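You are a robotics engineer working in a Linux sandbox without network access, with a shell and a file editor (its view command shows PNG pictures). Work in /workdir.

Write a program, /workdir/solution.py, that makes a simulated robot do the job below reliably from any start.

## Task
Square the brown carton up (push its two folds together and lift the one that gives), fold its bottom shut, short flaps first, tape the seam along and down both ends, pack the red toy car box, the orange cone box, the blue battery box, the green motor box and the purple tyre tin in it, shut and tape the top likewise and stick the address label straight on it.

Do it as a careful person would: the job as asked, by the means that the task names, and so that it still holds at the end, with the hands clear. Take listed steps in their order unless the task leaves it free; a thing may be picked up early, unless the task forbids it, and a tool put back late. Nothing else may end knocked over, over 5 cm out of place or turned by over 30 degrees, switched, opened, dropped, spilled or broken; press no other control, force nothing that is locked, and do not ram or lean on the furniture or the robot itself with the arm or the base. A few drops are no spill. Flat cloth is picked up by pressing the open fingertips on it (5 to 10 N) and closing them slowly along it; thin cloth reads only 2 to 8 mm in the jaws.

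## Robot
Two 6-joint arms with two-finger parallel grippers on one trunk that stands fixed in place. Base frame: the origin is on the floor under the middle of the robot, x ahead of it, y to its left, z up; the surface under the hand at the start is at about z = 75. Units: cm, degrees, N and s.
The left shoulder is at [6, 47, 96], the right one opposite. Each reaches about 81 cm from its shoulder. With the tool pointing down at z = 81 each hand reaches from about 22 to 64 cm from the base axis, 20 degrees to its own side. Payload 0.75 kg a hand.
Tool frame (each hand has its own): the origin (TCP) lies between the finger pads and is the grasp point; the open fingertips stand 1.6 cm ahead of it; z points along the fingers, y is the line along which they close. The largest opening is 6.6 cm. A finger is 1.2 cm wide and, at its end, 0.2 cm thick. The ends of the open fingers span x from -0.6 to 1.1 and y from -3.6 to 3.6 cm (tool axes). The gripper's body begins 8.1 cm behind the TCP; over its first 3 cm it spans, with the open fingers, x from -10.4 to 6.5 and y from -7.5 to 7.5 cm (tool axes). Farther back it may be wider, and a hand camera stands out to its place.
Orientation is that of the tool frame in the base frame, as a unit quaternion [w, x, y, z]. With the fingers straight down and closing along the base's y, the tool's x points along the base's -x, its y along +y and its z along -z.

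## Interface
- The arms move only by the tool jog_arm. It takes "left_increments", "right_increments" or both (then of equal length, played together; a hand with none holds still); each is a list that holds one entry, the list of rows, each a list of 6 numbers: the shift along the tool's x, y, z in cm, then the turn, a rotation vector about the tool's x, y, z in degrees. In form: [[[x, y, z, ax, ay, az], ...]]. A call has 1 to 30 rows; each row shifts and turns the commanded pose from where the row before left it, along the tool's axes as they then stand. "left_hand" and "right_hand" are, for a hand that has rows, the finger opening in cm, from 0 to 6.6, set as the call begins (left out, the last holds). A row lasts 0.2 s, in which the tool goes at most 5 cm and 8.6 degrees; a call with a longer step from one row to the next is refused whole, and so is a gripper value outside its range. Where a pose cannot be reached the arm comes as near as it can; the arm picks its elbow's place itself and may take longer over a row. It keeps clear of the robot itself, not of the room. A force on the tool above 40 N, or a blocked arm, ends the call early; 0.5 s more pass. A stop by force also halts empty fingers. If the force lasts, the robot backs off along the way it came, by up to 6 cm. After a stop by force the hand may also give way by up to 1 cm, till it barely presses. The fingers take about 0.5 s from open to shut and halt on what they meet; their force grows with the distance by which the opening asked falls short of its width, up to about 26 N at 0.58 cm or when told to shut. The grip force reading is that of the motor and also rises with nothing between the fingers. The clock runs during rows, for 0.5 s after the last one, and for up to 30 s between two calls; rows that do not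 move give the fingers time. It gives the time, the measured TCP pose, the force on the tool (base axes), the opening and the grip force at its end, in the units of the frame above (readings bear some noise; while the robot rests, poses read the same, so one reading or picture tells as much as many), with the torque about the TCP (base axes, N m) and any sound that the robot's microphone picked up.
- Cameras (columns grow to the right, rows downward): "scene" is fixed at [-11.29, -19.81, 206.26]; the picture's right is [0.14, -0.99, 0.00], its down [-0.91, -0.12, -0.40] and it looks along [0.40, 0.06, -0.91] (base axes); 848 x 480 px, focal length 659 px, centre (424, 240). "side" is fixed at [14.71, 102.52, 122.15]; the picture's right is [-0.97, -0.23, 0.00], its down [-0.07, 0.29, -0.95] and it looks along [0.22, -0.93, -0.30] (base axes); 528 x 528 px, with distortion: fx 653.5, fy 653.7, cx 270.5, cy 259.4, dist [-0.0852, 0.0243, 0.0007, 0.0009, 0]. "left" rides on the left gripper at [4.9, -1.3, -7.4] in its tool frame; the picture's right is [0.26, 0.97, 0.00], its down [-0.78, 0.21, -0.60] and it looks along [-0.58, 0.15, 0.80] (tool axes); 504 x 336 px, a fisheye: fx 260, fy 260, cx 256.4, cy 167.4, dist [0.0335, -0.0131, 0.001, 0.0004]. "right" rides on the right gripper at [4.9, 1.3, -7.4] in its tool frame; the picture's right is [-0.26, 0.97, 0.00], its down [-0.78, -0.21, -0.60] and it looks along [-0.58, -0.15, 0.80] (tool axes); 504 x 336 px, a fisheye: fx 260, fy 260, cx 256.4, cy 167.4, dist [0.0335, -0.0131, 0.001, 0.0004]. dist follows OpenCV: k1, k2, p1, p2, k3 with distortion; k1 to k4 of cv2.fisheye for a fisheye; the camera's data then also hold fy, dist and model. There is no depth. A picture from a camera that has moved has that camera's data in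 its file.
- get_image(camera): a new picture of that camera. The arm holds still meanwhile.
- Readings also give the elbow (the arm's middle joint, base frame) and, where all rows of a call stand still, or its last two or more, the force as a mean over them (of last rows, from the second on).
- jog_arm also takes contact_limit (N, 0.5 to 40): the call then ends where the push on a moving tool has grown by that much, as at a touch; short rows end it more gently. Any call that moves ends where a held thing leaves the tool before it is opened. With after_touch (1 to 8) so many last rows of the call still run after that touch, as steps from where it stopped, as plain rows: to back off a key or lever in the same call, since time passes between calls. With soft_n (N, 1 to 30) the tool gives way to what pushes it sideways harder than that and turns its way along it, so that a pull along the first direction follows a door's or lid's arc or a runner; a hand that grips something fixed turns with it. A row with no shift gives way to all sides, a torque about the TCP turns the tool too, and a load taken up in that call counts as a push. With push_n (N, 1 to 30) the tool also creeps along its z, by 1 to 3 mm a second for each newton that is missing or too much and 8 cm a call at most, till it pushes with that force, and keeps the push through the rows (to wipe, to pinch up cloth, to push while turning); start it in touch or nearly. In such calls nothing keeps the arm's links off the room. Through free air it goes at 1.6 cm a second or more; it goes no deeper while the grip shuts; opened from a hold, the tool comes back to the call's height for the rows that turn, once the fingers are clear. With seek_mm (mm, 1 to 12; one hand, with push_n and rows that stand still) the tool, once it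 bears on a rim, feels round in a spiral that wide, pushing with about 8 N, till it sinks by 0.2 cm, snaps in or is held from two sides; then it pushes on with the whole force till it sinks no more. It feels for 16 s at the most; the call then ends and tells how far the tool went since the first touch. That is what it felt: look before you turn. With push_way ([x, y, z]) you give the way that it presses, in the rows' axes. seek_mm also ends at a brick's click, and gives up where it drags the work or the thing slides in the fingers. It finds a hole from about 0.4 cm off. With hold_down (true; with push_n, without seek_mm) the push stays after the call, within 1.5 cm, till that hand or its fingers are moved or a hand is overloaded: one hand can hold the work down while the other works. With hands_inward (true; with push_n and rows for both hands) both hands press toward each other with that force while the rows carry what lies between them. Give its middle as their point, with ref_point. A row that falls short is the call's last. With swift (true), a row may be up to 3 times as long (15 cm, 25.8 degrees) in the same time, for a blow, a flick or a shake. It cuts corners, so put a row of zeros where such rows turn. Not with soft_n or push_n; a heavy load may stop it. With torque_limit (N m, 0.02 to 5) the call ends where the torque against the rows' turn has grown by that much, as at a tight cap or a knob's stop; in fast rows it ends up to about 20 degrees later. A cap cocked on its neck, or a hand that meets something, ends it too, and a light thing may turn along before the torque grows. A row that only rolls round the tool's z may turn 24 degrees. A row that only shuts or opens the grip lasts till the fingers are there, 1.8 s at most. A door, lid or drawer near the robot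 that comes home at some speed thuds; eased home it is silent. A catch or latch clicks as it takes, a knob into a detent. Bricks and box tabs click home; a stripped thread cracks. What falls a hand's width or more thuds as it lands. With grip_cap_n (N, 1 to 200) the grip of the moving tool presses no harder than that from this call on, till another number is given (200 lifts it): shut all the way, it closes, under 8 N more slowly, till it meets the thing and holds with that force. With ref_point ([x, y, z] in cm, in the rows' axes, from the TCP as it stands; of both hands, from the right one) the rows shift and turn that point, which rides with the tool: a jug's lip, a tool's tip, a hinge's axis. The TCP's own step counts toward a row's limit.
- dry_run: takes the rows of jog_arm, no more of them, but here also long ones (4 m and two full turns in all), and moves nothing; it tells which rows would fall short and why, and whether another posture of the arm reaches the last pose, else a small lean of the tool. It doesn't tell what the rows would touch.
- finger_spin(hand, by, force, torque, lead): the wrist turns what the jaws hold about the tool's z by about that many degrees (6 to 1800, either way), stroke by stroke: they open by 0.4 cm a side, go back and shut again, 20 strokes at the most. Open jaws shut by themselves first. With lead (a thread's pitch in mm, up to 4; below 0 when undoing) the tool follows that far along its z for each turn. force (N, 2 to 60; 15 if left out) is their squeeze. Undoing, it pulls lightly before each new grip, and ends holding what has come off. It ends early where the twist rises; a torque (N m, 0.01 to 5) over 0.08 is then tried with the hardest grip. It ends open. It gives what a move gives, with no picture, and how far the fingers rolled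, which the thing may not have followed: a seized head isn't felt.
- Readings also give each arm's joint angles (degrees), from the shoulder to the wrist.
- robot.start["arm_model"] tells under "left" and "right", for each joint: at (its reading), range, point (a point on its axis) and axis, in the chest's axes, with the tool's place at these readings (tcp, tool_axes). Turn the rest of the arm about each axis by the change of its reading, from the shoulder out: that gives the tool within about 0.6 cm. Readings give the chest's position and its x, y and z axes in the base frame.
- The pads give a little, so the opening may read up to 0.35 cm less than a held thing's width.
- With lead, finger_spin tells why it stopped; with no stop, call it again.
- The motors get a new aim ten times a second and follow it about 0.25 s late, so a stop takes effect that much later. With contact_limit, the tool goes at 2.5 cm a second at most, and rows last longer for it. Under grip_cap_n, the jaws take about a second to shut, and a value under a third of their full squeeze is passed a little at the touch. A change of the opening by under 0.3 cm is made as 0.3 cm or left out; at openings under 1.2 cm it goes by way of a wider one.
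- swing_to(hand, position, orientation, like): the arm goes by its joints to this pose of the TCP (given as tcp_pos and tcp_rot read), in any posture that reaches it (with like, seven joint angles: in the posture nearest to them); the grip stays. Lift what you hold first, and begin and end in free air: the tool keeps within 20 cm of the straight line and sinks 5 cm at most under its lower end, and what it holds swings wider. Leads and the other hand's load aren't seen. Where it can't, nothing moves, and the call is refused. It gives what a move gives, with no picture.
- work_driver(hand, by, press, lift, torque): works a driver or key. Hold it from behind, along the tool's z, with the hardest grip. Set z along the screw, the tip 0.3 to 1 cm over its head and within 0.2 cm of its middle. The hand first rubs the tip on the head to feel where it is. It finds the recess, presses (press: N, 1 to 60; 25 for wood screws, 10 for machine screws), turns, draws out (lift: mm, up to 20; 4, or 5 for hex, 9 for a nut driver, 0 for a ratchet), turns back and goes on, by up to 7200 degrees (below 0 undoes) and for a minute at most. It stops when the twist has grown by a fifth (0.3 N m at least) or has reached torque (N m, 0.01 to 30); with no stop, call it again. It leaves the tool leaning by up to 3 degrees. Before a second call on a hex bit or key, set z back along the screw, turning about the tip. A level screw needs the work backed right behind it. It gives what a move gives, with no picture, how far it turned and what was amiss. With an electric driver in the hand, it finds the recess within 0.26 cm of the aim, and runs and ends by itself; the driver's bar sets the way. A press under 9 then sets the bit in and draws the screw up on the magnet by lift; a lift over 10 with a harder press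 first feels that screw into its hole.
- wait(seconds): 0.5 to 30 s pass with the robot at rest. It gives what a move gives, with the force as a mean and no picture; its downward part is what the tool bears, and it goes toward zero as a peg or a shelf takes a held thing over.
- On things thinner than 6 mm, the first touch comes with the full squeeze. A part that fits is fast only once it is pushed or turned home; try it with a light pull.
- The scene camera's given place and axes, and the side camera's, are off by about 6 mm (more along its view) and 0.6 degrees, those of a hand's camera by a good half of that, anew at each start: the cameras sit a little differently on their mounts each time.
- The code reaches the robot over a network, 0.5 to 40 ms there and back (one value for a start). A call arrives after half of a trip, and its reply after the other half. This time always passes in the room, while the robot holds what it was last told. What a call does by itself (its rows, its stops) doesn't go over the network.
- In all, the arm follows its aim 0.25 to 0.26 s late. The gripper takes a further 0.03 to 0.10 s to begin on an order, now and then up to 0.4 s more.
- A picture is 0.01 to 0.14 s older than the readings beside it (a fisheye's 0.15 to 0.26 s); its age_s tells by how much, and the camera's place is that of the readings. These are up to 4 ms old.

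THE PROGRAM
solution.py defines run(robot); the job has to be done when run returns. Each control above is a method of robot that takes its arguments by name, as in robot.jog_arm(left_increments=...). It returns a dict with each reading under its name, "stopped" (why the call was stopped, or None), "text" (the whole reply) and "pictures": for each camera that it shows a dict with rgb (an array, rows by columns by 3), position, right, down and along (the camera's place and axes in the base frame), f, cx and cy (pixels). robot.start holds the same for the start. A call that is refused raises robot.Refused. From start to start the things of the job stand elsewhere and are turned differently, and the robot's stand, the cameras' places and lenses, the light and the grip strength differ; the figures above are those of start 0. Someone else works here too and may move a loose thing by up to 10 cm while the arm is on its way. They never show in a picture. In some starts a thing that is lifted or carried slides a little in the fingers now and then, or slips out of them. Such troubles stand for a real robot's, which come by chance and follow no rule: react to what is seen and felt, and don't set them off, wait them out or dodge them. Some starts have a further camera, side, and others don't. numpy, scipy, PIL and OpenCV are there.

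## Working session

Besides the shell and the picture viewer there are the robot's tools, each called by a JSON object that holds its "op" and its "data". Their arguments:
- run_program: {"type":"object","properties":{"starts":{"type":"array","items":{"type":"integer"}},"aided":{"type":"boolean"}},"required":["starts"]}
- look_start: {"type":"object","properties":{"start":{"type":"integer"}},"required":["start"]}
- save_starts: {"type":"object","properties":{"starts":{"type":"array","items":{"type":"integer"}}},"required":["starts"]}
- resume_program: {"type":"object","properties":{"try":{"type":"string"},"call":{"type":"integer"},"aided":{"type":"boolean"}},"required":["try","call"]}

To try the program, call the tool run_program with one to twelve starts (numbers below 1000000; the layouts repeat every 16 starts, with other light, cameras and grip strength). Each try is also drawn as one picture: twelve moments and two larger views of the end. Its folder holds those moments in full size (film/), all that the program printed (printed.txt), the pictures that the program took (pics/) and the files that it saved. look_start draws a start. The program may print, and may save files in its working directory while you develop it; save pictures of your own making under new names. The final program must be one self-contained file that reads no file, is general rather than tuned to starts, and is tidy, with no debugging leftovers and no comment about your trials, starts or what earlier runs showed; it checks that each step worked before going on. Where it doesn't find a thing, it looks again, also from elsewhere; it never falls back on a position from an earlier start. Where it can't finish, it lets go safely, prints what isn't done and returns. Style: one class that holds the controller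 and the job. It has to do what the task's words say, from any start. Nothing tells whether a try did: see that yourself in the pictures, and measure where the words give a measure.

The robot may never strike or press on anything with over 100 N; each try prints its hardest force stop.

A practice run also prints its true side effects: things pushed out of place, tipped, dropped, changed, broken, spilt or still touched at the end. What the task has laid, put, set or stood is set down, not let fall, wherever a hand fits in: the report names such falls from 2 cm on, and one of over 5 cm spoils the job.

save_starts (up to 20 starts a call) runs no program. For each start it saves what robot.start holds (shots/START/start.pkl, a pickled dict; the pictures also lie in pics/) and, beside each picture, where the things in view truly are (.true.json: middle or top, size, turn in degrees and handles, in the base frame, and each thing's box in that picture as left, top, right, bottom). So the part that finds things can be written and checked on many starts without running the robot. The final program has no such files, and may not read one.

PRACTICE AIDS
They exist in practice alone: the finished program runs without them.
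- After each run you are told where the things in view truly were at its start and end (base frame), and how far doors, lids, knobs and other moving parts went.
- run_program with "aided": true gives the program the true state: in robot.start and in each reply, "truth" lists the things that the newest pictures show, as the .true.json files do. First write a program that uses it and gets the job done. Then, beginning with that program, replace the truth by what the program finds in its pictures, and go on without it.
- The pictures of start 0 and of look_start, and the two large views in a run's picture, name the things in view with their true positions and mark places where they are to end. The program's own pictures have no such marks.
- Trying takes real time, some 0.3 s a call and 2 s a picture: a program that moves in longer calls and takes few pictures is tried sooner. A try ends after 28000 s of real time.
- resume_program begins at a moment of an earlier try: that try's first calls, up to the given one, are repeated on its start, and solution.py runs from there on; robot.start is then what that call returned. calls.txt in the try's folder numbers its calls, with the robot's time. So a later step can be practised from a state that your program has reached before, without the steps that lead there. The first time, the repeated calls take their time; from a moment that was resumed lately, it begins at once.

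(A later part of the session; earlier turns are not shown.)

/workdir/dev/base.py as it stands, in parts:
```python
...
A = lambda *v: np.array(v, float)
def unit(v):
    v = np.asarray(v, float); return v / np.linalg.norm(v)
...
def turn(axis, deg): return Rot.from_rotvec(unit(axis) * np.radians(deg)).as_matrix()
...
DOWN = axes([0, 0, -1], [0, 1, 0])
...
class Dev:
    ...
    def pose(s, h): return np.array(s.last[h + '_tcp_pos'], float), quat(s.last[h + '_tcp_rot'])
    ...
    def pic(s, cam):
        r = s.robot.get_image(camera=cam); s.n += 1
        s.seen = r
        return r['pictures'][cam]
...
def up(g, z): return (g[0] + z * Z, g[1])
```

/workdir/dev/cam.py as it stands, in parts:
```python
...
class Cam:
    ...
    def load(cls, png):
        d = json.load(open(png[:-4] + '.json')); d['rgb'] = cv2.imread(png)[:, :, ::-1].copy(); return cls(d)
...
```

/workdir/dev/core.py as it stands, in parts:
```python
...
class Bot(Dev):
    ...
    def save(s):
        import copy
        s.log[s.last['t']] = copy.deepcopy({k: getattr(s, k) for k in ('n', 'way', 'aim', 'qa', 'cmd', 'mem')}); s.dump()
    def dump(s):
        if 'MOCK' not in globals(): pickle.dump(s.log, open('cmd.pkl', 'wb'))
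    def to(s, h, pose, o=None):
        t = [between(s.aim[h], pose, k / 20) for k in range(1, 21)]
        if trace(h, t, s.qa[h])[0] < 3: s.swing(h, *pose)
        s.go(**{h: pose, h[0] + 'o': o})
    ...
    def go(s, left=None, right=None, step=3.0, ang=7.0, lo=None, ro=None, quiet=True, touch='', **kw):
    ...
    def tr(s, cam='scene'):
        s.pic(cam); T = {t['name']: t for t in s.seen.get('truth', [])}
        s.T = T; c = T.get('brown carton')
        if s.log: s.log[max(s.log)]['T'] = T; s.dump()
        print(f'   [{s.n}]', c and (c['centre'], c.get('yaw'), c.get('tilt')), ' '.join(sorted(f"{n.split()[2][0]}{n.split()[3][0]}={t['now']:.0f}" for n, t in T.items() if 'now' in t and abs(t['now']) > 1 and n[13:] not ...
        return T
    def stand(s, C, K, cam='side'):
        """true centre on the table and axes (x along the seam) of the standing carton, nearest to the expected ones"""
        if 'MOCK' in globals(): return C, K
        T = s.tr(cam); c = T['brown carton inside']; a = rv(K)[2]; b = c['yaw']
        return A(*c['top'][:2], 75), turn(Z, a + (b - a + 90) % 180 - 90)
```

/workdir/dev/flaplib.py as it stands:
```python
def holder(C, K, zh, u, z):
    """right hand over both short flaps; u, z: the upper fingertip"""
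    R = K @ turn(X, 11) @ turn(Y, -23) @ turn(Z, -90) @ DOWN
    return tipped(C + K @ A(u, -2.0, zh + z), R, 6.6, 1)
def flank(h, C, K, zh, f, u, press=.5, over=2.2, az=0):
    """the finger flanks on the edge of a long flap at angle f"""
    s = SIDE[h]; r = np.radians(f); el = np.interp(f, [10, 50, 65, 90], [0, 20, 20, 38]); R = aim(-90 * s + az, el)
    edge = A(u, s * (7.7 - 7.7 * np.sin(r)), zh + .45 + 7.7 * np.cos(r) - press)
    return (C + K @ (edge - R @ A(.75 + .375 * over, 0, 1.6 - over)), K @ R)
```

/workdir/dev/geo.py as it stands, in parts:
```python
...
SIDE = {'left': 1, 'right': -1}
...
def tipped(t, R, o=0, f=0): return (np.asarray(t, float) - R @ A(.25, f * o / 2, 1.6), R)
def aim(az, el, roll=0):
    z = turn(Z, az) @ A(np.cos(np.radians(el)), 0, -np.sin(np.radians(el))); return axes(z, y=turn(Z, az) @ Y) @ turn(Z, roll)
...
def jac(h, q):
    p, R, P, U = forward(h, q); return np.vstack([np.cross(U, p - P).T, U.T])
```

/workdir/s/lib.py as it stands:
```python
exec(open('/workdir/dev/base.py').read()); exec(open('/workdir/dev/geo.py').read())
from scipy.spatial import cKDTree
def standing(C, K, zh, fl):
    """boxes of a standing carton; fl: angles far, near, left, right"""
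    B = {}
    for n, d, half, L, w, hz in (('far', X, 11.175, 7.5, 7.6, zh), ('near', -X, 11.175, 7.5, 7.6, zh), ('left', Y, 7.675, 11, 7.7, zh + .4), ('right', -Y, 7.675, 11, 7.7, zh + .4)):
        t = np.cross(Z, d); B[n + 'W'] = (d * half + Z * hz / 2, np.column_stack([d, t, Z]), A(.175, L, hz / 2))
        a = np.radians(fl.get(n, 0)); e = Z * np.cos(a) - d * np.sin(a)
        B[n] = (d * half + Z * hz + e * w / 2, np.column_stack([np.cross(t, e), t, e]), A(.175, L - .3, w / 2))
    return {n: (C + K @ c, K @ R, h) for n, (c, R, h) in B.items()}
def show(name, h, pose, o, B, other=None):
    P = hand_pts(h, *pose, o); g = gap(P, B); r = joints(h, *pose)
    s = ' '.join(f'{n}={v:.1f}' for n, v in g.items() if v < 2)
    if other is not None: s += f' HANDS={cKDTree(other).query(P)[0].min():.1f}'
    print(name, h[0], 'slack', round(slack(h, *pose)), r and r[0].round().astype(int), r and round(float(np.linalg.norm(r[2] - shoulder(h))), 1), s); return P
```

{"op": "resume_program", "data": {"try": "038_start11", "call": 118, "aided": true}}

```text
start 11: the program ran to its end; ended at 200 s after 35 calls; force stops 0; side effects: none; picture: runs/043_start11/film.png
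truly, at the start (base frame, cm): brown carton middle [41.1, -3.0, 75.2], turned -92.0 degrees; red toy car box middle [27.7, 29.3, 77.2], turned -90.0 degrees; brown carton inside top [36.6, -2.9, 82.8], turned -92.0 degrees; orange cone box middle [35.1, 29.7, 77.0], turned -90.0 degrees; blue battery box middle [42.0, 26.5, 77.2], turned -90.0 degrees; green motor box middle [36.1, 18.5, 76.9], turned -90.0 degrees; purple tyre tin middle [28.1, 18.1, 77.2], turned -90.0 degrees; address label middle [53.8, 17.8, 82.5], turned -86.0 degrees; grey order tray middle [34.5, 24.5, 75.6], turned -90.0 degrees; brown carton left bottom flap middle [32.7, 0.8, 75.8], turned to 0.0 degrees (shut 90.0, open 0.0); brown carton front bottom flap middle [32.2, -2.7, 75.2], turned to 0.0 degrees (shut 90.0, open 0.0); brown carton left wall middle [41.2, 0.5, 75.8], turned to 2.0 degrees (shut 90.0, open 0.0); label feeder middle [56.4, 18.0, 78.7], turned -86.0 degrees; remote control middle [56.2, 44.0, 76.3], turned -86.0 degrees; brown carton back bottom flap middle [31.8, -17.7, 76.1], turned to 0.0 degrees (shut 90.0, open 0.0); brown carton left top flap middle [49.7, 0.2, 75.8], turned to 0.0 degrees (shut 90.0, open 0.0)
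truly, at the end (base frame, cm): brown carton middle [36.1, -3.7, 87.6], turned -154.0 degrees; red toy car box middle [27.7, 29.3, 77.2], turned -90.0 degrees; brown carton inside top [39.5, -10.6, 92.1], turned -154.0 degrees; orange cone box middle [35.1, 29.8, 77.0], turned -90.0 degrees; blue battery box middle [42.0, 26.6, 77.2], turned -90.0 degrees; green motor box middle [36.1, 18.6, 76.9], turned -90.0 degrees; purple tyre tin middle [28.2, 18.1, 77.2], turned -90.0 degrees; address label middle [53.8, 17.8, 82.5], turned -86.0 degrees; brown carton back bottom flap middle [41.2, -15.8, 95.8], turned to 37.1 degrees (shut 90.0, open 0.0); brown carton right bottom flap middle [32.6, -14.2, 92.4], turned to 88.4 degrees (shut 90.0, open 0.0); brown carton front bottom flap middle [37.4, -6.5, 95.0], turned to 52.9 degrees (shut 90.0, open 0.0); brown carton left bottom flap middle [45.7, -7.4, 92.4], turned to 88.8 degrees (shut 90.0, open 0.0); brown carton back wall middle [42.2, -17.8, 87.6], turned to 92.6 degrees (shut 90.0, open 0.0); brown carton right wall middle [29.1, -15.7, 87.6], turned to 87.4 degrees (shut 90.0, open 0.0); brown carton left wall middle [49.2, -5.9, 87.6], turned to 87.4 degrees (shut 90.0, open 0.0); brown carton right top flap middle [29.1, -15.7, 79.2], turned to 0.2 degrees (shut 90.0, open 0.0)
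truly, parts that move: brown carton left bottom flap turns from 90 (shut) to 0 (open) degrees: 0 at the start, 0 to 108.3 on the way, 88.8 at the end; brown carton front bottom flap turns from 90 (shut) to 0 (open) degrees: 0 at the start, -1.3 to 90.3 on the way, 52.9 at the end; brown carton left wall turns from 90 (shut) to 0 (open) degrees: 2 at the start, 2 to 87.5 on the way, 87.4 at the end; brown carton back bottom flap turns from 90 (shut) to 0 (open) degrees: 0 at the start, -1.2 to 73.2 on the way, 37.1 at the end; brown carton left top flap turns from 90 (shut) to 0 (open) degrees: 0 at the start, 0 to 0 on the way, -0 at the end; brown carton right bottom flap turns from 90 (shut) to 0 (open) degrees: 57.8 at the start, 57.8 to 103.3 on the way, 88.4 at the end; brown carton back wall turns from 90 (shut) to 0 (open) degrees: 92.9 at the start, 92.5 to 92.9 on the way, 92.6 at the end; brown carton right wall turns from 90 (shut) to 0 (open) degrees: 87.1 at the start, 87.1 to 87.5 on the way, 87.4 at the end
   [119] ([40.2, -3.5, 87.6], -177.0, 90) fb=-1 lb=76 rb=58 rw=87 
#124 l p=[ 31.9 -10.   93.6] e=[-0.  -0.1  1. ] r=[-1 -1  0] F=[-1 -1  7] o=0.0 j=[ 78  43  61 130 -58  -9] 
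   [125] ([40.1, -3.6, 87.6], -178.0, 90) bb=-1 fb=-1 lb=76 rb=99 rw=87 
#127 r p=[ 42.3 -14.3  91.7] e=[0.4 0.1 0.9] r=[ 1 -1  0] F=[1 0 8] o=6.6 j=[ 45  23  87 -10  61 137] 
   [128] ([40.1, -3.6, 87.6], -178.0, 90) bb=-1 fb=-1 lb=102 rb=103 rw=87 
   [130] ([40.0, -3.5, 87.6], -178.0, 90) bb=-1 fb=-1 lb=106 rb=103 rw=87 
#134 l p=[ 47.7  -3.2 101.7] e=[-0.  -0.1  1.1] r=[-1  0  0] F=[ 1 -1  8] o=0.0 j=[ 41  34  88 -48 -44  39] 
#135 l p=[ 48.2  -6.4 101.5] e=[0.3 0.2 1.6] r=[-1 -1  0] F=[-6  9  7] o=0.0 j=[ 44  39  80 -46 -40  39] 
   [136] ([40.6, -3.9, 87.6], 180.0, 90) bb=-1 bt=4 fb=18 lb=108 rb=96 rw=87 
#137 l p=[ 48.4  -8.3 100.8] e=[0.4 0.3 2.8] r=[-2 -1  0] F=[-7 10 11] o=0.0 j=[ 45  41  74 -52 -35  45] 
   [138] ([40.9, -3.8, 87.6], 178.0, 90) bb=-1 bt=4 fb=31 lb=108 rb=96 rw=88 
   [140] ([40.9, -3.4, 87.6], 178.0, 90) bb=-1 fb=36 lb=88 rb=82 rw=87 
#141 l p=[48.1 -8.4 94.2] e=[ 0.  -0.3  1.2] r=[-1 -1  0] F=[-7  6  4] o=0.0 j=[  47   45   58 -142  -32  131] 
   [142] ([40.0, -0.1, 87.6], 179.0, 90) bb=-1 fb=89 ft=6 lb=90 rb=90 
#147 r p=[ 36.3 -15.2 103.1] e=[-0.   0.1  2.4] r=[ 3 -2  0] F=[-2  0 24] o=0.0 j=[  27    6  135  128   68 -151] 
#148 r p=[36.4 -9.6 98.8] e=[-0.   0.2  0.9] r=[2 0 0] F=[-5  0  7] o=0.0 j=[  36   13  129  134   58 -154] 
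   [149] ([39.5, -1.0, 87.6], -179.0, 90) bb=63 fb=90 lb=90 rb=90 rw=87 
#150 r p=[35.8 -9.2 96.5] e=[-0.7  1.1  3. ] r=[ 4 -2  1] F=[-7  4 13] o=0.0 j=[  41    6  120   84   28 -105] 
   [151] ([39.1, -1.7, 87.6], -174.0, 90) bb=73 fb=90 lb=90 rb=90 rw=87 
   [153] ([36.1, -3.7, 87.6], -154.0, 90) bb=37 fb=53 lb=89 rb=88 rw=87
```

```bash
cd /workdir
cat dev/e5.py dev/e6.py; ls runs; ls v | head -80
```

```text
def run(robot):
    d = Dev(robot)
    G = turn(Z, 8) @ DOWN; u = turn(Z, 8) @ X
    p = A(32, -42.9, 77.2)
    d.go(right=(p + 12 * Z, G), left=(A(33, 10, 100), axes([0.2, -1, -.25], y=[1, 0.2, 0])), ro=5, quiet=True)
    d.go(right=(p, G), step=1.5)
    d.go(right=[d.cmd['right']] * 4, ro=0); d.pic('right')
    for a in (20, 45, 60, 75):
        r = np.radians(a); d.go(right=(p + u * 25 * (1 - np.cos(r)) * .6 + Z * (25 * np.sin(r) + 1.3), G), step=1); d.pic('side')
    d.go(right=(d.cmd['right'][0] + 8 * Z, G), step=1); d.pic('side'); d.pic('right')
    d.go(right=(A(41, -20, 112), DOWN), step=2); d.pic('side'); d.pic('right'); d.pic('left'); d.pic('scene')
FROM='012'
def run(robot):
    d = Dev(robot)
    off = A(-9.1, 0, 25.7)
    def G(c, psi):
        R = turn(X, psi) @ turn(Y, 16) @ DOWN
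        return (A(*c) - R @ off, R)
    def snap():
        d.pic('left'); d.pic('side'); d.pic('scene')
        for t in d.seen.get('truth', []):
            if 'tape' in t['name'] or t['name'] == 'brown carton': print('    ', t['name'], t['centre'], t['yaw'], t['tilt'], t['foot_top_z'])
    L = axes([0.45, -0.6, -0.66], x=[-0.3, 0.5, -0.8])
    d.go(left=(A(33, 2, 84), L), right=G((43, -8, 83), 15), step=2, lo=6.6, quiet=True)
    d.go(right=G((43, -8, 77), 15), step=.7)
    d.go(right=G((43, -8, 75.4), 15), step=.3)
    d.go(right=G((43, -12, 75.4), 15), step=.4); snap()
    d.go(right=G((43, -17, 75.4), 15), step=.4); snap()
    d.go(right=G((43, -17, 80), 15), step=.7); snap()
    d.go(right=G((43, -20, 80), -20), step=2)
    d.go(right=G((43, -20, 75.4), -20), step=.4)
    d.go(right=G((43, -26, 75.4), -20), step=.4); snap()
    d.go(right=G((43, -26, 81), -20), step=.7); snap()
002_start11
003_start11
004_start11
005_start11
006_start11
007_start10
008_start10
009_start10
010_start10
011_start10
012_start11
013_start11
014_start11
015_start11
016_start11
017_start11
018_start11
019_start11
020_start11
021_start11
022_start11
023_start11
024_start11
025_start11
026_start11
027_start11
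028_start11
029_start11
030_start11
031_start11
032_start11
033_start11
034_start11
035_start11
036_start11
037_start11
038_start11
039_start11
040_start11
041_start11
042_start11
043_start11
a.png
b.png
m0.png
m1.png
m2.png
m3.png
```

```bash
cd /workdir; ls runs/012*/pics runs/013*/pics; dev/m -r 012 3 600 side/2,4,5 right/0,2 left/0
```

```text
runs/012_start11/pics:
000_left.json
000_left.png
000_right.json
000_right.png
000_scene.json
000_scene.png
000_side.json
000_side.png
005_right.json
005_right.png
007_side.json
007_side.png
010_side.json
010_side.png
012_side.json
012_side.png
014_side.json
014_side.png
017_side.json
017_side.png
018_right.json
018_right.png
020_side.json
020_side.png
021_right.json
021_right.png
022_left.json
022_left.png
023_scene.json
023_scene.png

runs/013_start11/pics:
022_left.json
022_left.png
023_side.json
023_side.png
024_scene.json
024_scene.png
027_left.json
027_left.png
028_side.json
028_side.png
029_scene.json
029_scene.png
032_left.json
032_left.png
033_side.json
033_side.png
034_scene.json
034_scene.png
037_left.json
037_left.png
038_side.json
038_side.png
039_scene.json
039_scene.png
041_left.json
041_left.png
042_side.json
042_side.png
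043_scene.json
043_scene.png
/workdir/runs/012_start11 6 (1000, 1800, 3)
```

View /workdir/v/a.png

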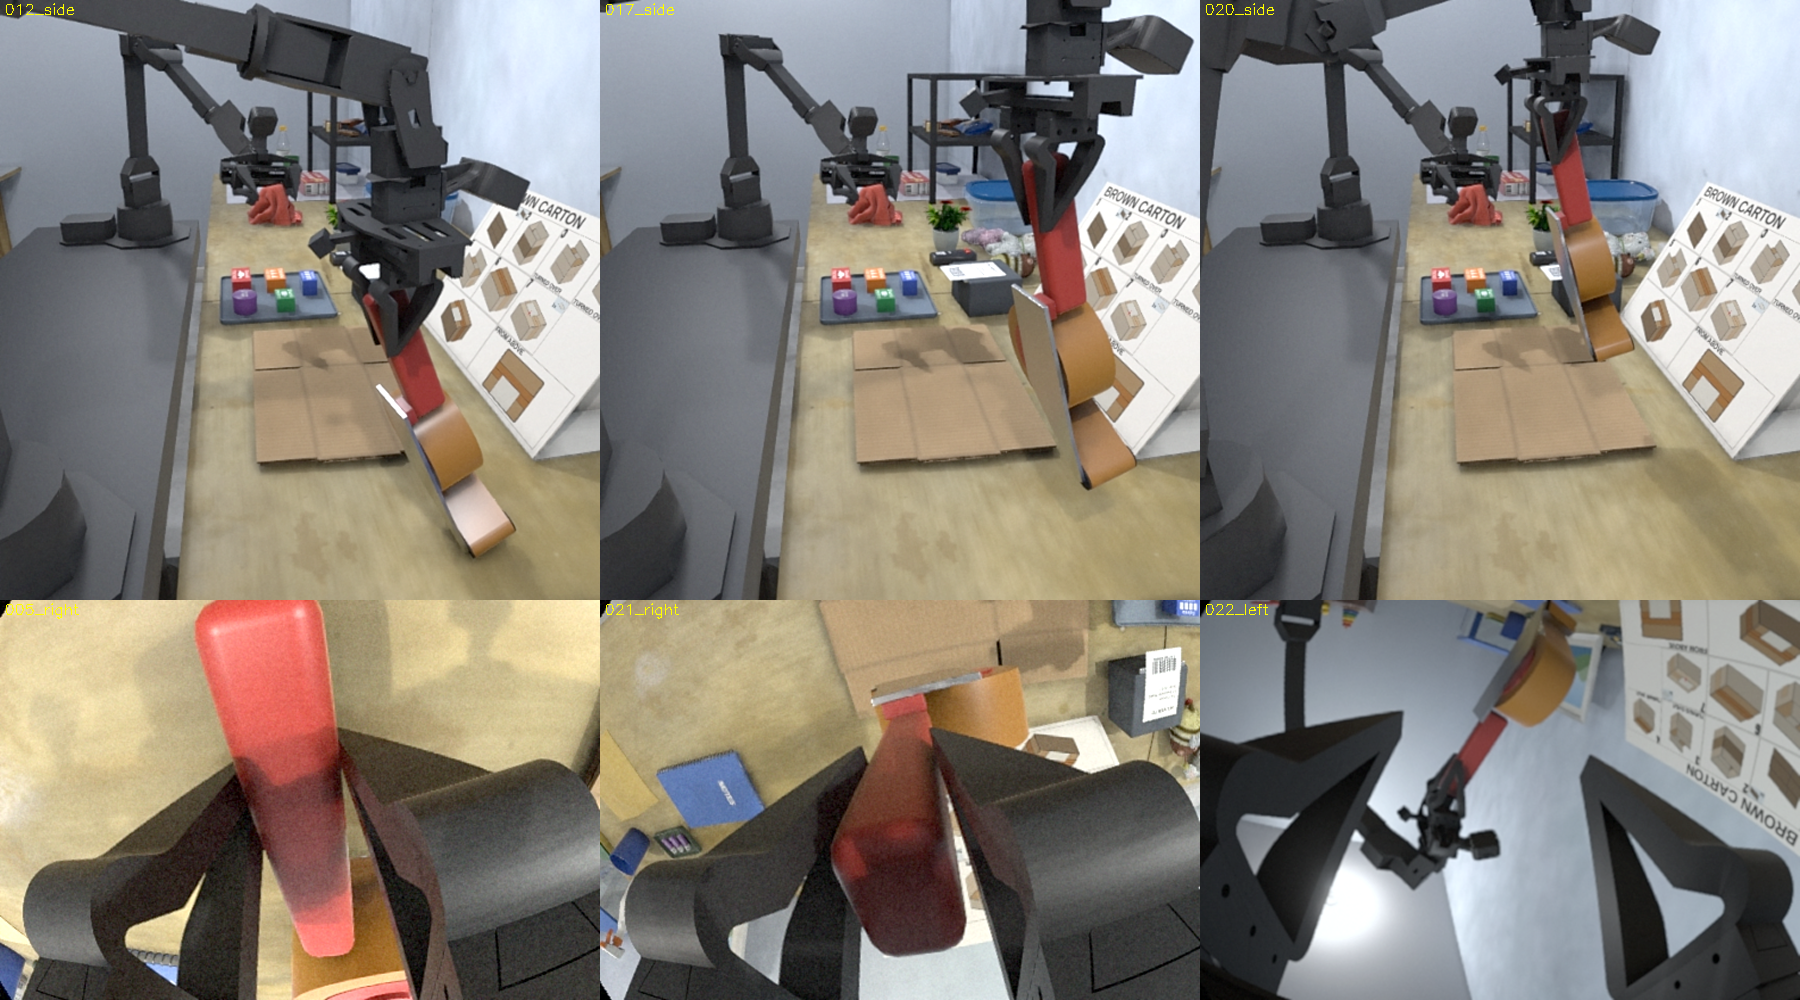

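```bash
cd /workdir; cat runs/013*/printed.txt | cut -c1-220 | head -40; dev/m -r 013 3 600 left/0,1,2,3,4 side/2/150,150,450,400
```

```text
#17 t=22.8 (1.4s) l p=[33.05  5.45 87.28] err=[0.05 1.45 3.28] rot=[-4.9 -1.8 -4.6] F=[-3.7  5.9  0.7] o=6.6 g=0.1 j=[  56   18    0  124  172   16 -176] 
#17 t=22.8 (1.4s) r p=[ 42.15 -15.3  109.23] err=[-0.19 -0.26 -0.06] rot=[-0.1  0.3 -0.2] F=[-12.1  -7.5 -11.8] o=2.16 g=32.4 j=[ 33  32   0  39  23 113  39] 
     {'name': 'brown carton', 'centre': [41.1, -3.0, 75.2], 'size': [22.0, 10.1, 0.4], 'yaw': -92.0, 'tilt': 0, 'foot_top_z': [75.0, 75.3]}
     {'name': 'red tape gun', 'centre': [42.6, -9.9, 98.2], 'size': [30.7, 12.5, 5.8], 'yaw': 95.0, 'tilt': 91, 'foot_top_z': [81.7, 114.7], 'handles': [[42.8, -14.0, 106.8]]}
#21 t=24.9 (1.4s) r p=[ 42.5  -15.03 103.5 ] err=[ 0.16  0.01 -0.79] rot=[-0.3  1.2 -0.3] F=[10.9  5.9  6.1] o=2.16 g=32.9 j=[ 33  31   0  53  22 102  34] 
#22 t=26.2 (1.0s) r p=[ 42.41 -14.91 103.37] err=[0.07 0.13 0.58] rot=[ 1.  -0.1 -0.1] F=[ 8.3  4.5 12.8] o=2.16 g=32.8 j=[ 33  29   0  56  22 100  33] 
     {'name': 'brown carton', 'centre': [41.1, -3.0, 75.2], 'size': [22.0, 10.1, 0.4], 'yaw': -92.0, 'tilt': 0, 'foot_top_z': [75.0, 75.4]}
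     {'name': 'red tape gun', 'centre': [42.9, -9.5, 92.4], 'size': [30.7, 12.5, 5.8], 'yaw': 93.0, 'tilt': 91, 'foot_top_z': [75.9, 108.9], 'handles': [[43.1, -13.7, 101.0]]}
#26 t=28.0 (1.4s) r p=[ 42.26 -17.37 103.14] err=[-0.08  0.67  0.35] rot=[1.8 0.1 0.7] F=[10.   7.6 11.3] o=2.16 g=32.9 j=[30 26  0 62 22 98 29] 
#27 t=29.7 (1.3s) r p=[ 42.29 -20.45 103.12] err=[-0.05  0.59  0.33] rot=[1.9 0.1 0.4] F=[8.7 5.  9.5] o=2.19 g=32.9 j=[27 22  0 68 22 97 25] 
     {'name': 'brown carton', 'centre': [41.1, -3.0, 75.6], 'size': [22.0, 10.1, 0.4], 'yaw': -92.0, 'tilt': 2, 'foot_top_z': [75.0, 76.1]}
     {'name': 'red tape gun', 'centre': [42.9, -14.7, 92.4], 'size': [30.7, 12.5, 5.8], 'yaw': 91.0, 'tilt': 90, 'foot_top_z': [75.9, 109.0], 'handles': [[43.0, -19.3, 100.8]]}
#31 t=31.5 (1.3s) r p=[ 42.29 -23.5  103.05] err=[-0.05  0.54  0.26] rot=[1.9 0.2 0.4] F=[7.6 5.2 9.6] o=2.19 g=33.2 j=[23 19  0 72 22 97 21] 
#32 t=33.2 (1.3s) r p=[ 42.17 -26.46 102.97] err=[-0.17  0.58  0.18] rot=[1.9 0.1 0.4] F=[9.  5.1 9.6] o=2.19 g=33.4 j=[20 17  0 76 21 97 18] 
     {'name': 'brown carton', 'centre': [41.1, -3.0, 75.6], 'size': [22.0, 10.1, 0.4], 'yaw': -92.0, 'tilt': 2, 'foot_top_z': [75.0, 76.1]}
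     {'name': 'red tape gun', 'centre': [42.8, -21.0, 92.2], 'size': [30.7, 12.5, 5.8], 'yaw': 91.0, 'tilt': 90, 'foot_top_z': [75.7, 108.7], 'handles': [[42.9, -25.5, 100.6]]}
#36 t=35.8 (1.7s) r p=[ 42.24 -28.14 106.02] err=[-0.1  -0.1  -1.27] rot=[-0.1  1.4 -0.1] F=[-4.4 -1.3 -8.8] o=2.16 g=32.7 j=[ 18  17   0  70  20 105  19] 
     {'name': 'brown carton', 'centre': [41.1, -3.0, 75.2], 'size': [22.0, 10.1, 0.4], 'yaw': -92.0, 'tilt': 0, 'foot_top_z': [75.0, 75.3]}
     {'name': 'red tape gun', 'centre': [42.8, -23.3, 94.9], 'size': [30.7, 12.5, 5.8], 'yaw': 94.0, 'tilt': 91, 'foot_top_z': [78.5, 111.4], 'handles': [[43.0, -27.2, 103.6]]}
/workdir/runs/013_start11 6 (900, 1800, 3)
```

View /workdir/v/a.png

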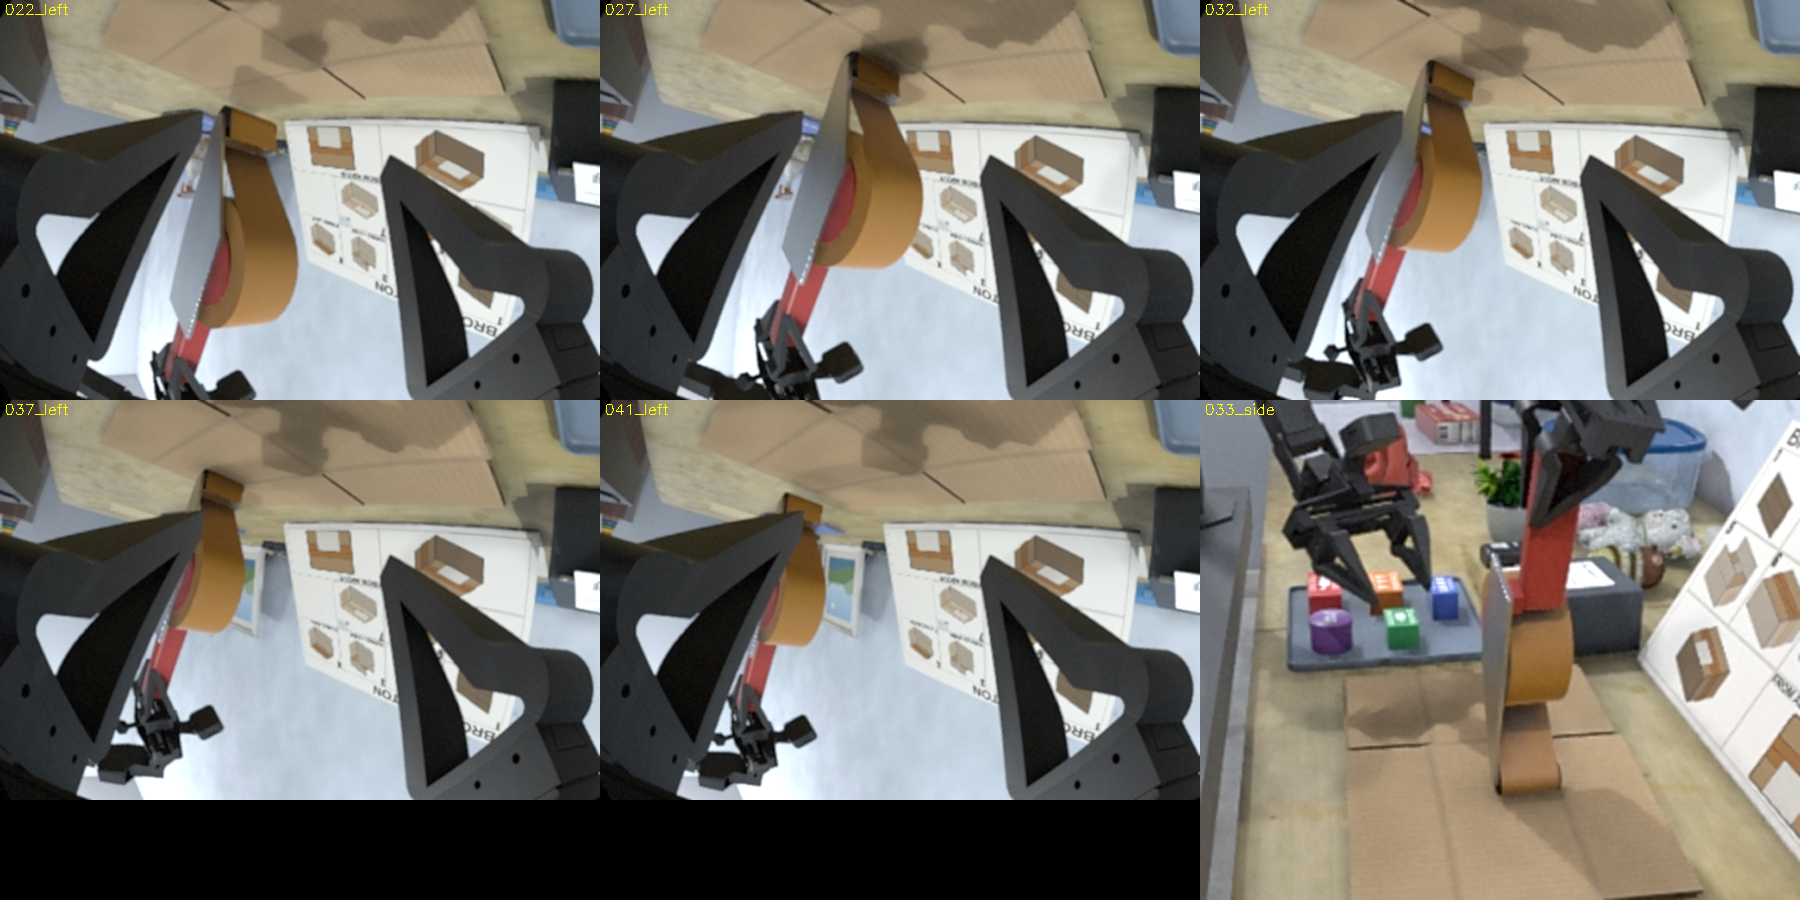

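```bash
cd /workdir; python3 - <<'E'
import json,glob
for s in (11,10,3):
    for c in ('scene',):
        for t in json.load(open(f'shots/{s}/pics/000_{c}.true.json'))['things']:
            if 'tape' in t['name'] or 'label' in t['name']: print(s, t)
E
```

```text
11 {'name': 'address label', 'centre': [53.8, 17.8, 82.5], 'size': [7.6, 11.4, 0.0], 'yaw': -86.0, 'tilt': 0, 'foot_top_z': [82.4, 82.6], 'box': [339, 75, 388, 140]}
11 {'name': 'label feeder', 'centre': [56.4, 18.0, 78.7], 'size': [12.0, 11.8, 7.5], 'yaw': -86.0, 'tilt': 0, 'foot_top_z': [75.0, 82.5], 'box': [329, 61, 403, 137]}
10 {'name': 'address label', 'centre': [61.9, 7.8, 82.5], 'size': [7.6, 11.4, 0.0], 'yaw': -93.0, 'tilt': 0, 'foot_top_z': [82.4, 82.6], 'box': [395, 120, 473, 190]}
3 {'name': 'address label', 'centre': [59.4, 12.7, 82.5], 'size': [7.6, 11.4, 0.0], 'yaw': -83.0, 'tilt': 0, 'foot_top_z': [82.4, 82.6], 'box': [352, 133, 391, 180]}
```

```bash
cd /workdir; grep -n -E '^(12[89]|13[0-5]) ' runs/043*/calls.txt | tr '\n' ';'; cat > dev/e27.py <<'E'
FROM='043'; CALL=133
def run(robot):
    d = Bot(robot); C, K = d.stand(A(40.6, -11.2, 75), np.eye(3)); zh = 17.35
    R = K @ turn(Y, -12) @ turn(Z, -90) @ DOWN
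    H = lambda u, z, v=-3.2: tipped(C + K @ A(u, v, zh + z), R, 6.6, 1)
    B = lambda v, z, el=0, u=8: tipped(C + K @ A(u, v, zh + .45 + z), K @ aim(-75, el))
    d.go(left=B(6, 10.2)); d.go(left=[B(1.5, 5.7), B(1, 3.6, 5)], step=.7, touch='l', quiet=False); T = d.tr('side')
    d.go(right=[H(4, 5), H(2, 13), up(H(2, 13, -12), 8)], step=2); d.tr('side')
    d.go(left=[B(1.7, 1.5, 15), B(2, -1.5, 27)], step=.7, touch='l', quiet=False)
    C, K = d.stand(C, K); D = lambda v, z, el=0: tipped(C + K @ A(-3, -v, zh + .45 + z), K @ aim(75, el))
    d.to('right', D(10, 15), 0); d.go(right=D(6.5, 10.8))
    for w in ([D(1.5, 6.5), D(1, 4.5, 5)], [D(1.7, 2, 15), D(2, -.6, 27)]):
        d.go(right=w, step=.7, touch='r', quiet=False); T = d.tr('side')
    C, K = d.stand(C, K)
    d.go(left=[B(2, 2, 27), B(-1.5, 2, 27, 4)], step=1); d.go(left=B(-1.5, -2.2, 30, 4), step=.7, touch='l', quiet=False); d.tr('side')
    d.go(right=[D(3, 3, 27), D(12, 10, 27)], step=1.5); d.tr('side'); d.pic('left'); d.tr('scene'); print(d.T.get('red tape gun'))
E
dev/b core turnlib flaplib e27; dev/mock $(grep -E '^133 ' runs/043*/calls.txt | awk '{print $2+.06}') 2>&1 | tail -8
```

```text
128:128 165.7 s get_image;129:129 168.2 s jog_arm;130:130 168.2 s get_image;131:131 172.0 s jog_arm;132:132 174.2 s jog_arm;133:133 175.3 s jog_arm;134:134 176.6 s jog_arm;135:135 178.3 s jog_arm;None
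mock ok
```

{"op": "resume_program", "data": {"try": "043_start11", "call": 133, "aided": true}}

```text
start 11: the program ran to its end; ended at 203 s after 23 calls; force stops 0; side effects: parcel front bottom is still touched; picture: runs/044_start11/film.png
truly, at the start (base frame, cm): brown carton middle [41.1, -3.0, 75.2], turned -92.0 degrees; red toy car box middle [27.7, 29.3, 77.2], turned -90.0 degrees; brown carton inside top [36.6, -2.9, 82.8], turned -92.0 degrees; orange cone box middle [35.1, 29.7, 77.0], turned -90.0 degrees; blue battery box middle [42.0, 26.5, 77.2], turned -90.0 degrees; green motor box middle [36.1, 18.5, 76.9], turned -90.0 degrees; purple tyre tin middle [28.1, 18.1, 77.2], turned -90.0 degrees; address label middle [53.8, 17.8, 82.5], turned -86.0 degrees; grey order tray middle [34.5, 24.5, 75.6], turned -90.0 degrees; brown carton left bottom flap middle [32.7, 0.8, 75.8], turned to 0.0 degrees (shut 90.0, open 0.0); brown carton front bottom flap middle [32.2, -2.7, 75.2], turned to 0.0 degrees (shut 90.0, open 0.0); brown carton left wall middle [41.2, 0.5, 75.8], turned to 2.0 degrees (shut 90.0, open 0.0); label feeder middle [56.4, 18.0, 78.7], turned -86.0 degrees; remote control middle [56.2, 44.0, 76.3], turned -86.0 degrees; brown carton back bottom flap middle [31.8, -17.7, 76.1], turned to 0.0 degrees (shut 90.0, open 0.0); brown carton left top flap middle [49.7, 0.2, 75.8], turned to 0.0 degrees (shut 90.0, open 0.0)
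truly, at the end (base frame, cm): brown carton middle [37.0, -2.1, 87.7], turned -156.0 degrees; red toy car box middle [27.7, 29.3, 77.2], turned -90.0 degrees; brown carton inside top [40.1, -9.1, 92.2], turned -156.0 degrees; orange cone box middle [35.1, 29.8, 77.0], turned -90.0 degrees; green motor box middle [36.1, 18.6, 76.9], turned -90.0 degrees; purple tyre tin middle [28.2, 18.1, 77.2], turned -90.0 degrees; address label middle [53.8, 17.8, 82.5], turned -86.0 degrees; brown carton left bottom flap middle [46.5, -6.1, 92.4], turned to 89.7 degrees (shut 90.0, open 0.0); brown carton front bottom flap middle [38.5, -5.5, 92.8], turned to 89.1 degrees (shut 90.0, open 0.0); brown carton back bottom flap middle [41.6, -14.2, 95.8], turned to 38.5 degrees (shut 90.0, open 0.0); brown carton back wall middle [42.5, -16.4, 87.7], turned to 92.6 degrees (shut 90.0, open 0.0); brown carton left top flap middle [50.0, -4.8, 79.1], turned to -0.0 degrees (shut 90.0, open 0.0); brown carton right bottom flap middle [33.1, -12.3, 92.5], turned to 89.6 degrees (shut 90.0, open 0.0); brown carton front top flap middle [37.1, -2.5, 78.8], turned to 5.9 degrees (shut 90.0, open 0.0); brown carton right wall middle [29.5, -13.7, 87.8], turned to 87.4 degrees (shut 90.0, open 0.0); brown carton back top flap middle [42.4, -16.3, 78.8], turned to 2.0 degrees (shut 90.0, open 0.0)
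truly, parts that move: brown carton left bottom flap turns from 90 (shut) to 0 (open) degrees: 0 at the start, 0 to 108.2 on the way, 89.7 at the end; brown carton front bottom flap turns from 90 (shut) to 0 (open) degrees: 0 at the start, -1.3 to 90.4 on the way, 89.1 at the end; brown carton left wall turns from 90 (shut) to 0 (open) degrees: 2 at the start, 2 to 87.6 on the way, 87.4 at the end; brown carton back bottom flap turns from 90 (shut) to 0 (open) degrees: 0 at the start, -1.2 to 74.8 on the way, 38.5 at the end; brown carton left top flap turns from 90 (shut) to 0 (open) degrees: 0 at the start, 0 to 0 on the way, -0 at the end; brown carton right bottom flap turns from 90 (shut) to 0 (open) degrees: 57.8 at the start, 57.8 to 103.3 on the way, 89.6 at the end; brown carton back wall turns from 90 (shut) to 0 (open) degrees: 92.9 at the start, 92.4 to 92.9 on the way, 92.6 at the end; brown carton right wall turns from 90 (shut) to 0 (open) degrees: 87.1 at the start, 87.1 to 87.6 on the way, 87.4 at the end
   [134] ([40.0, -3.5, 87.6], -178.0, 90) bb=-1 fb=-1 lb=108 rb=96 rw=87 
#136 l p=[ 47.9  -8.6 101.3] e=[ 0.1 -0.1  4.5] r=[-4 -3  0] F=[-4  4 15] o=0.0 j=[ 45  42  74 -51 -37  43] 
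   [137] ([40.2, -3.6, 87.6], -178.0, 90) bb=-1 bt=2 fb=27 lb=108 rb=96 rw=87 
   [139] ([40.1, -1.4, 87.4], -178.0, 87) bb=-1 fb=56 ft=11 lb=91 rb=86 
#140 l p=[48.1 -8.  94.9] e=[ 0.2 -0.3  2.7] r=[-2 -1  0] F=[-4  2 11] o=0.0 j=[  46   42   69 -102  -25   90] 
   [141] ([40.1, 0.3, 87.0], -178.0, 81) bb=-1 fb=87 lb=90 rb=89 
#145 r p=[36.9 -8.9 98.7] e=[-0.1  0.3  1.1] r=[2 0 0] F=[-5 -2  9] o=0.0 j=[  35   16  126  129   60 -151] 
   [146] ([39.9, -0.3, 87.3], -178.0, 89) bb=63 fb=90 lb=90 rb=90 rw=87 
#147 r p=[36.6 -8.6 97. ] e=[-0.5  1.3  3.9] r=[ 5 -3  1] F=[-12  -3  21] o=0.0 j=[  37   10  122  108   39 -132] 
   [148] ([39.5, -0.7, 87.4], -175.0, 89) bb=74 fb=90 lb=90 rb=90 rw=87 
   [149] ([39.5, -0.7, 87.4], -175.0, 89) bb=74 fb=90 lb=90 rb=90 rw=87 
#151 l p=[47.6 -5.3 94.4] e=[3.8 3.  2.8] r=[-2 -1  4] F=[ 0  0 -2] o=0.0 j=[  47   37   78 -103  -17   94] 
   STOP 151 stopped in row 5 (left hand): the arm was blocked (hand on something outsid
   [152] ([37.9, -0.3, 87.6], -163.0, 90) bb=74 fb=90 lb=90 rb=90 rw=88 
   [154] ([37.0, -2.1, 87.7], -156.0, 90) bb=38 fb=89 ft=6 lb=90 rb=90 
   [156] ([37.0, -2.1, 87.7], -156.0, 90) bb=38 fb=89 ft=6 lb=90 rb=90 rw=87 
None
```

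```bash
cd /workdir; cat > s/kp.py <<'E'
exec(open('s/lib.py').read())
import re, glob
from scipy.optimize import least_squares
D=[]
for f in sorted(glob.glob('runs/0[34]*/printed.txt')):
    L=open(f).read().split('\n')
    for i,l in enumerate(L):
        m=re.match(r'#\d+ ([lr]) p=\[(.*?)\] e=\[(.*?)\] r=\[(.*?)\] F=\[(.*?)\] o=\S+ j=\[(.*?)\]',l)
        if m and 'STOP' not in L[i+1]+ (L[i+2] if i+2<len(L) else ''):
            g=[np.array(x.split(),float) for x in m.groups()[1:]]
            if np.linalg.norm(g[3])>9 and np.linalg.norm(g[1])>.8: D.append(('left' if m[1]=='l' else 'right',*g))
print(len(D))
def res(x,show=False):
    out=[]
    for h,p,e,r,F,q in D:
        J=jac(h,q); J[:3]/=100
        d=J@(J[:3].T@F/np.exp(x)); d[:3]*=100; d[3:]=np.degrees(d[3:])
        if show: print(h[0],F,e,d[:3].round(1),r,d[3:].round())
        out+=list(d[:3]-e)+list((d[3:]-r)*.3)
    return out
r=least_squares(res,np.log([43,265,227,10,37,10]),loss='soft_l1',f_scale=.5); print(np.exp(r.x)); res(r.x,True)
E
python3 s/kp.py | head -40
```

```text
45
[ 204.63  241.64  910.25   69.51 1344.32   10.  ]
r [ -2. -12.  18.] [-0.   0.1  0.9] [ 0.4 -0.3  1. ] [ 0. -1.  0.] [ 2. -0. -1.]
r [ 0. -5. 11.] [ 0.8 -0.7  2.4] [ 0.3 -0.5  1.5] [ 2. -4. -1.] [ 1. -1. -1.]
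r [16.  2. 26.] [ 1.6 -0.8  3.3] [ 0.7 -0.9  3.5] [ 3. -6.  0.] [ 2. -3. -1.]
r [ 8. 11.  9.] [-0.1  0.3  1.4] [-0.   0.2  1.2] [ 1. -1.  0.] [ 1. -1.  0.]
r [ 2.  2. 10.] [0.3 0.1 0.8] [0.1 0.1 1.3] [ 1. -1.  0.] [ 1. -1. -0.]
r [ -7. -10.   7.] [0.5 0.  1. ] [ 0.1 -0.1  0.7] [ 1. -1.  0.] [ 0. -1. -0.]
r [-6. -9.  5.] [0.5 0.  0.8] [ 0.1 -0.1  0.4] [ 1. -1.  0.] [ 0. -0. -0.]
r [ -5. -10.  -1.] [ 0.3 -0.8 -0. ] [ 0.3 -0.7 -0.2] [ 0.  0. -1.] [-1. -0. -0.]
l [21.  2.  5.] [3.  1.9 1. ] [2.9 2.3 0.9] [ 0. -2.  3.] [ 0. -2.  3.]
r [-13.  -2.   3.] [-1.2  0.3 -0.2] [-0.9  0.5  0.1] [0. 1. 1.] [1. 1. 1.]
l [12. 10. 17.] [3.6 2.2 2.9] [2.6 1.9 3.2] [-2. -2.  4.] [-2. -3.  3.]
l [14. -8. -1.] [ 0.9  0.7 -0.3] [ 1.2  0.8 -0.3] [ 0. -1.  1.] [ 0. -0.  1.]
l [17. -7.  0.] [ 1.6  1.2 -0.3] [ 1.7  1.2 -0.1] [ 1. -1.  1.] [ 0. -0.  2.]
r [-11. -10.   0.] [-0.7  0.4  0. ] [-0.5  0.  -0.3] [0. 0. 0.] [ 0.  1. -0.]
l [22. -4.  0.] [ 2.5  1.7 -0.3] [ 2.8  2.1 -0.2] [ 0. -1.  2.] [ 1. -1.  3.]
r [-15. -12.   2.] [-1.   0.5  0. ] [-0.8  0.1 -0.2] [1. 0. 0.] [0. 1. 0.]
l [24. -2.  0.] [ 3.3  2.3 -0.3] [ 3.1  2.4 -0.2] [ 1. -2.  3.] [ 1. -1.  3.]
r [-20. -15.   3.] [-1.3  0.6  0. ] [-1.1  0.2 -0.1] [1. 1. 0.] [1. 1. 0.]
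r [-4. -5. 10.] [0.2 0.2 0.8] [ 0.1 -0.   1. ] [ 1.  0. -1.] [ 1. -1. -0.]
l [ 4.  3. 29.] [ 0.6 -0.2  3.9] [0.9 0.2 5.5] [-4.  0.  2.] [-5. -3.  1.]
l [-6. 18.  1.] [1.1 0.7 0.1] [ 0.7  0.7 -0. ] [ 0. -1.  1.] [ 0. -1.  1.]
r [  0. -14.  -3.] [ 0.6 -1.1 -0.3] [ 0.5 -1.1 -0.6] [-1.  0. -1.] [-1.  0. -1.]
r [ 5.  2. 11.] [ 0.6 -0.1  1.1] [ 0.4 -0.   1.4] [ 0. -1.  0.] [ 1. -2. -0.]
l [-5.  8.  6.] [ 0.1 -0.1  0.8] [-0.2 -0.   1.1] [-1.  0.  0.] [-1. -1. -0.]
l [-5. 12. 13.] [ 0.6 -0.   2.6] [0.1 0.1 2.5] [-3. -2.  0.] [-2. -1.  0.]
r [ 2. -1. 28.] [1.1 0.3 3.1] [0.7 0.1 3.4] [ 2. -3.  0.] [ 2. -3.  0.]
l [-4.  7.  5.] [ 0.  -0.1  0.8] [-0.1  0.   0.9] [-1. -1.  0.] [-1. -0. -0.]
l [-5. 11. 13.] [ 0.5 -0.1  2.6] [0.1 0.1 2.5] [-2. -1.  0.] [-2. -1.  0.]
r [ 2.  4. 21.] [0.3 0.1 0.8] [0.3 0.4 2.4] [ 0. -1.  0.] [ 2. -2.  0.]
l [-4. 20. 11.] [1.  0.4 2.5] [0.8 0.5 2.1] [-3. -1.  1.] [-2. -1.  1.]
l [-6. -8. 28.] [-0.5 -0.5  3.9] [-1.1 -1.1  5.7] [ 0. -4. -3.] [-4. -4. -2.]
r [ 3.  2. 10.] [0.5 0.3 1. ] [0.3 0.1 1.2] [ 1. -1.  0.] [ 1. -1.  0.]
l [-4.  9.  4.] [-0.   0.1  0.8] [-0.   0.1  0.7] [-1. -1.  0.] [-1. -0. -0.]
l [-4. 11. 10.] [ 0.2 -0.   2.3] [0.1 0.2 2. ] [-3. -1.  0.] [-2. -1.  0.]
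l [ 0.  3. 22.] [ 0.5 -0.6  6.6] [ 0.2 -0.   4.1] [-7. -4.  0.] [-4. -1.  1.]
r [ -4. -13.  22.] [ 0.7 -0.6  3.1] [ 0.7 -0.5  3. ] [ 3.  0. -2.] [ 3. -2. -2.]
l [-6.  9.  7.] [0.3 0.2 1.6] [0.1 0.2 1.6] [-1. -1.  0.] [-1. -1.  0.]
l [-7. 10. 11.] [0.4 0.3 2.8] [0.  0.2 2.6] [-2. -1.  0.] [-2. -1.  0.]
```

```bash
cd /workdir; python3 - <<'E'
s=open('dev/core.py').read()
s=s.replace("'cmd', 'mem')}); s.dump()","'cmd', 'mem')}); s.log[s.last['t']]['read'] = {k: v for k, v in s.last.items() if k not in ('pictures', 'truth', 'arm_model')}; s.dump()")
s+='''    def feel(s, h, way, most, limit=5, step=.3):
        """goes along way till it touches; gives how far that was"""
        p, R = s.aim[h]; hit = not s.go(**{h: (p + most * unit(way), R)}, step=step, contact_limit=limit)
        d = (s.pose(h)[0] - p) @ unit(way); print(f'   feel {h[0]} #{s.n} hit={hit} at {d:.2f}', s.pose(h)[0], s.F(h)); return d
'''
open('dev/core.py','w').write(s)
E
cat >> dev/flaplib.py <<'E'
def edge(h, C, K, zh, f, u, dz=0, az=15, over=2.2):
    """a spot of the finger flanks on the edge of a long flap at angle f"""
    s = SIDE[h]; r = np.radians(f); R = aim(-s * (90 - az), np.interp(f, [15, 45, 70], [0, 15, 22]))
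    e = A(u, s * (7.7 - 7.7 * np.sin(r)), zh + .45 + 7.7 * np.cos(r) + .17 * np.sin(r) + dz)
    return (C + K @ (e - R @ A(.85 + .33 * over, 0, 1.6 - over)), K @ R)
E
cat > dev/e28.py <<'E'
FROM='043'; CALL=133
def run(robot):
    d = Bot(robot); C, K = d.stand(A(40.6, -11.2, 75), np.eye(3)); zh = 17.35
    R = K @ turn(Y, -12) @ turn(Z, -90) @ DOWN
    H = lambda u, z, v=-3.2: tipped(C + K @ A(u, v, zh + z), R, 6.6, 1)
    B = lambda f, dz: edge('left', C, K, zh, f, 7.5, dz)
    d.go(left=B(0, 2)); z = 2 - d.feel('left', -Z, 4.5) if 'MOCK' not in globals() else 0
    d.go(left=[B(f, z - np.interp(f, [0, 40], [1.7, 1.3])) for f in range(0, 41, 5)], touch='l', quiet=False); T = d.tr('side')
    d.go(right=[H(4, 5), H(2, 13), up(H(2, 13, -12), 8)], step=2); d.tr('side')
    d.go(left=[B(f, z - 1.3) for f in range(45, 91, 5)], touch='l', quiet=False); d.tr('side')
    d.go(left=[B(f, z) for f in range(80, 41, -10)] + [B(45, 5), up(edge('left', C, K, zh, 0, 4), 4)])
    C, K = d.stand(C, K); D = lambda f, dz: edge('right', C, K, zh, f, 0, dz, over=3.5)
    d.to('right', D(0, 7), 0); d.go(right=D(0, 2)); z = 2 - d.feel('right', -Z, 4.5) if 'MOCK' not in globals() else 0
    for a, b in ((0, 41), (45, 91)):
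        d.go(right=[D(f, z - np.interp(f, [0, 40, 60, 90], [1.1, .8, .8, 1.5])) for f in range(a, b, 5)], touch='r', quiet=False); T = d.tr('side')
    d.go(right=[D(f, z) for f in range(80, 41, -10)] + [D(45, 5), up(edge('right', C, K, zh, -30, 0), 6)])
    C, K = d.stand(C, K)
    P = lambda v, z: tipped(C + K @ A(-2, v, zh + .62 + .6 + z), K @ aim(-70, 22))
    d.go(left=P(-3, 7)); d.go(left=P(-3, -2.7), step=.7, touch='l', quiet=False); d.tr('side'); d.pic('left'); d.tr('scene'); print(d.T.get('red tape gun'))
E
dev/b core turnlib flaplib e28; dev/mock 175.36 2>&1 | tail -8
```

```text
   swing right [  20.    1.  122.  111.   62. -128.]
None
mock ok
```

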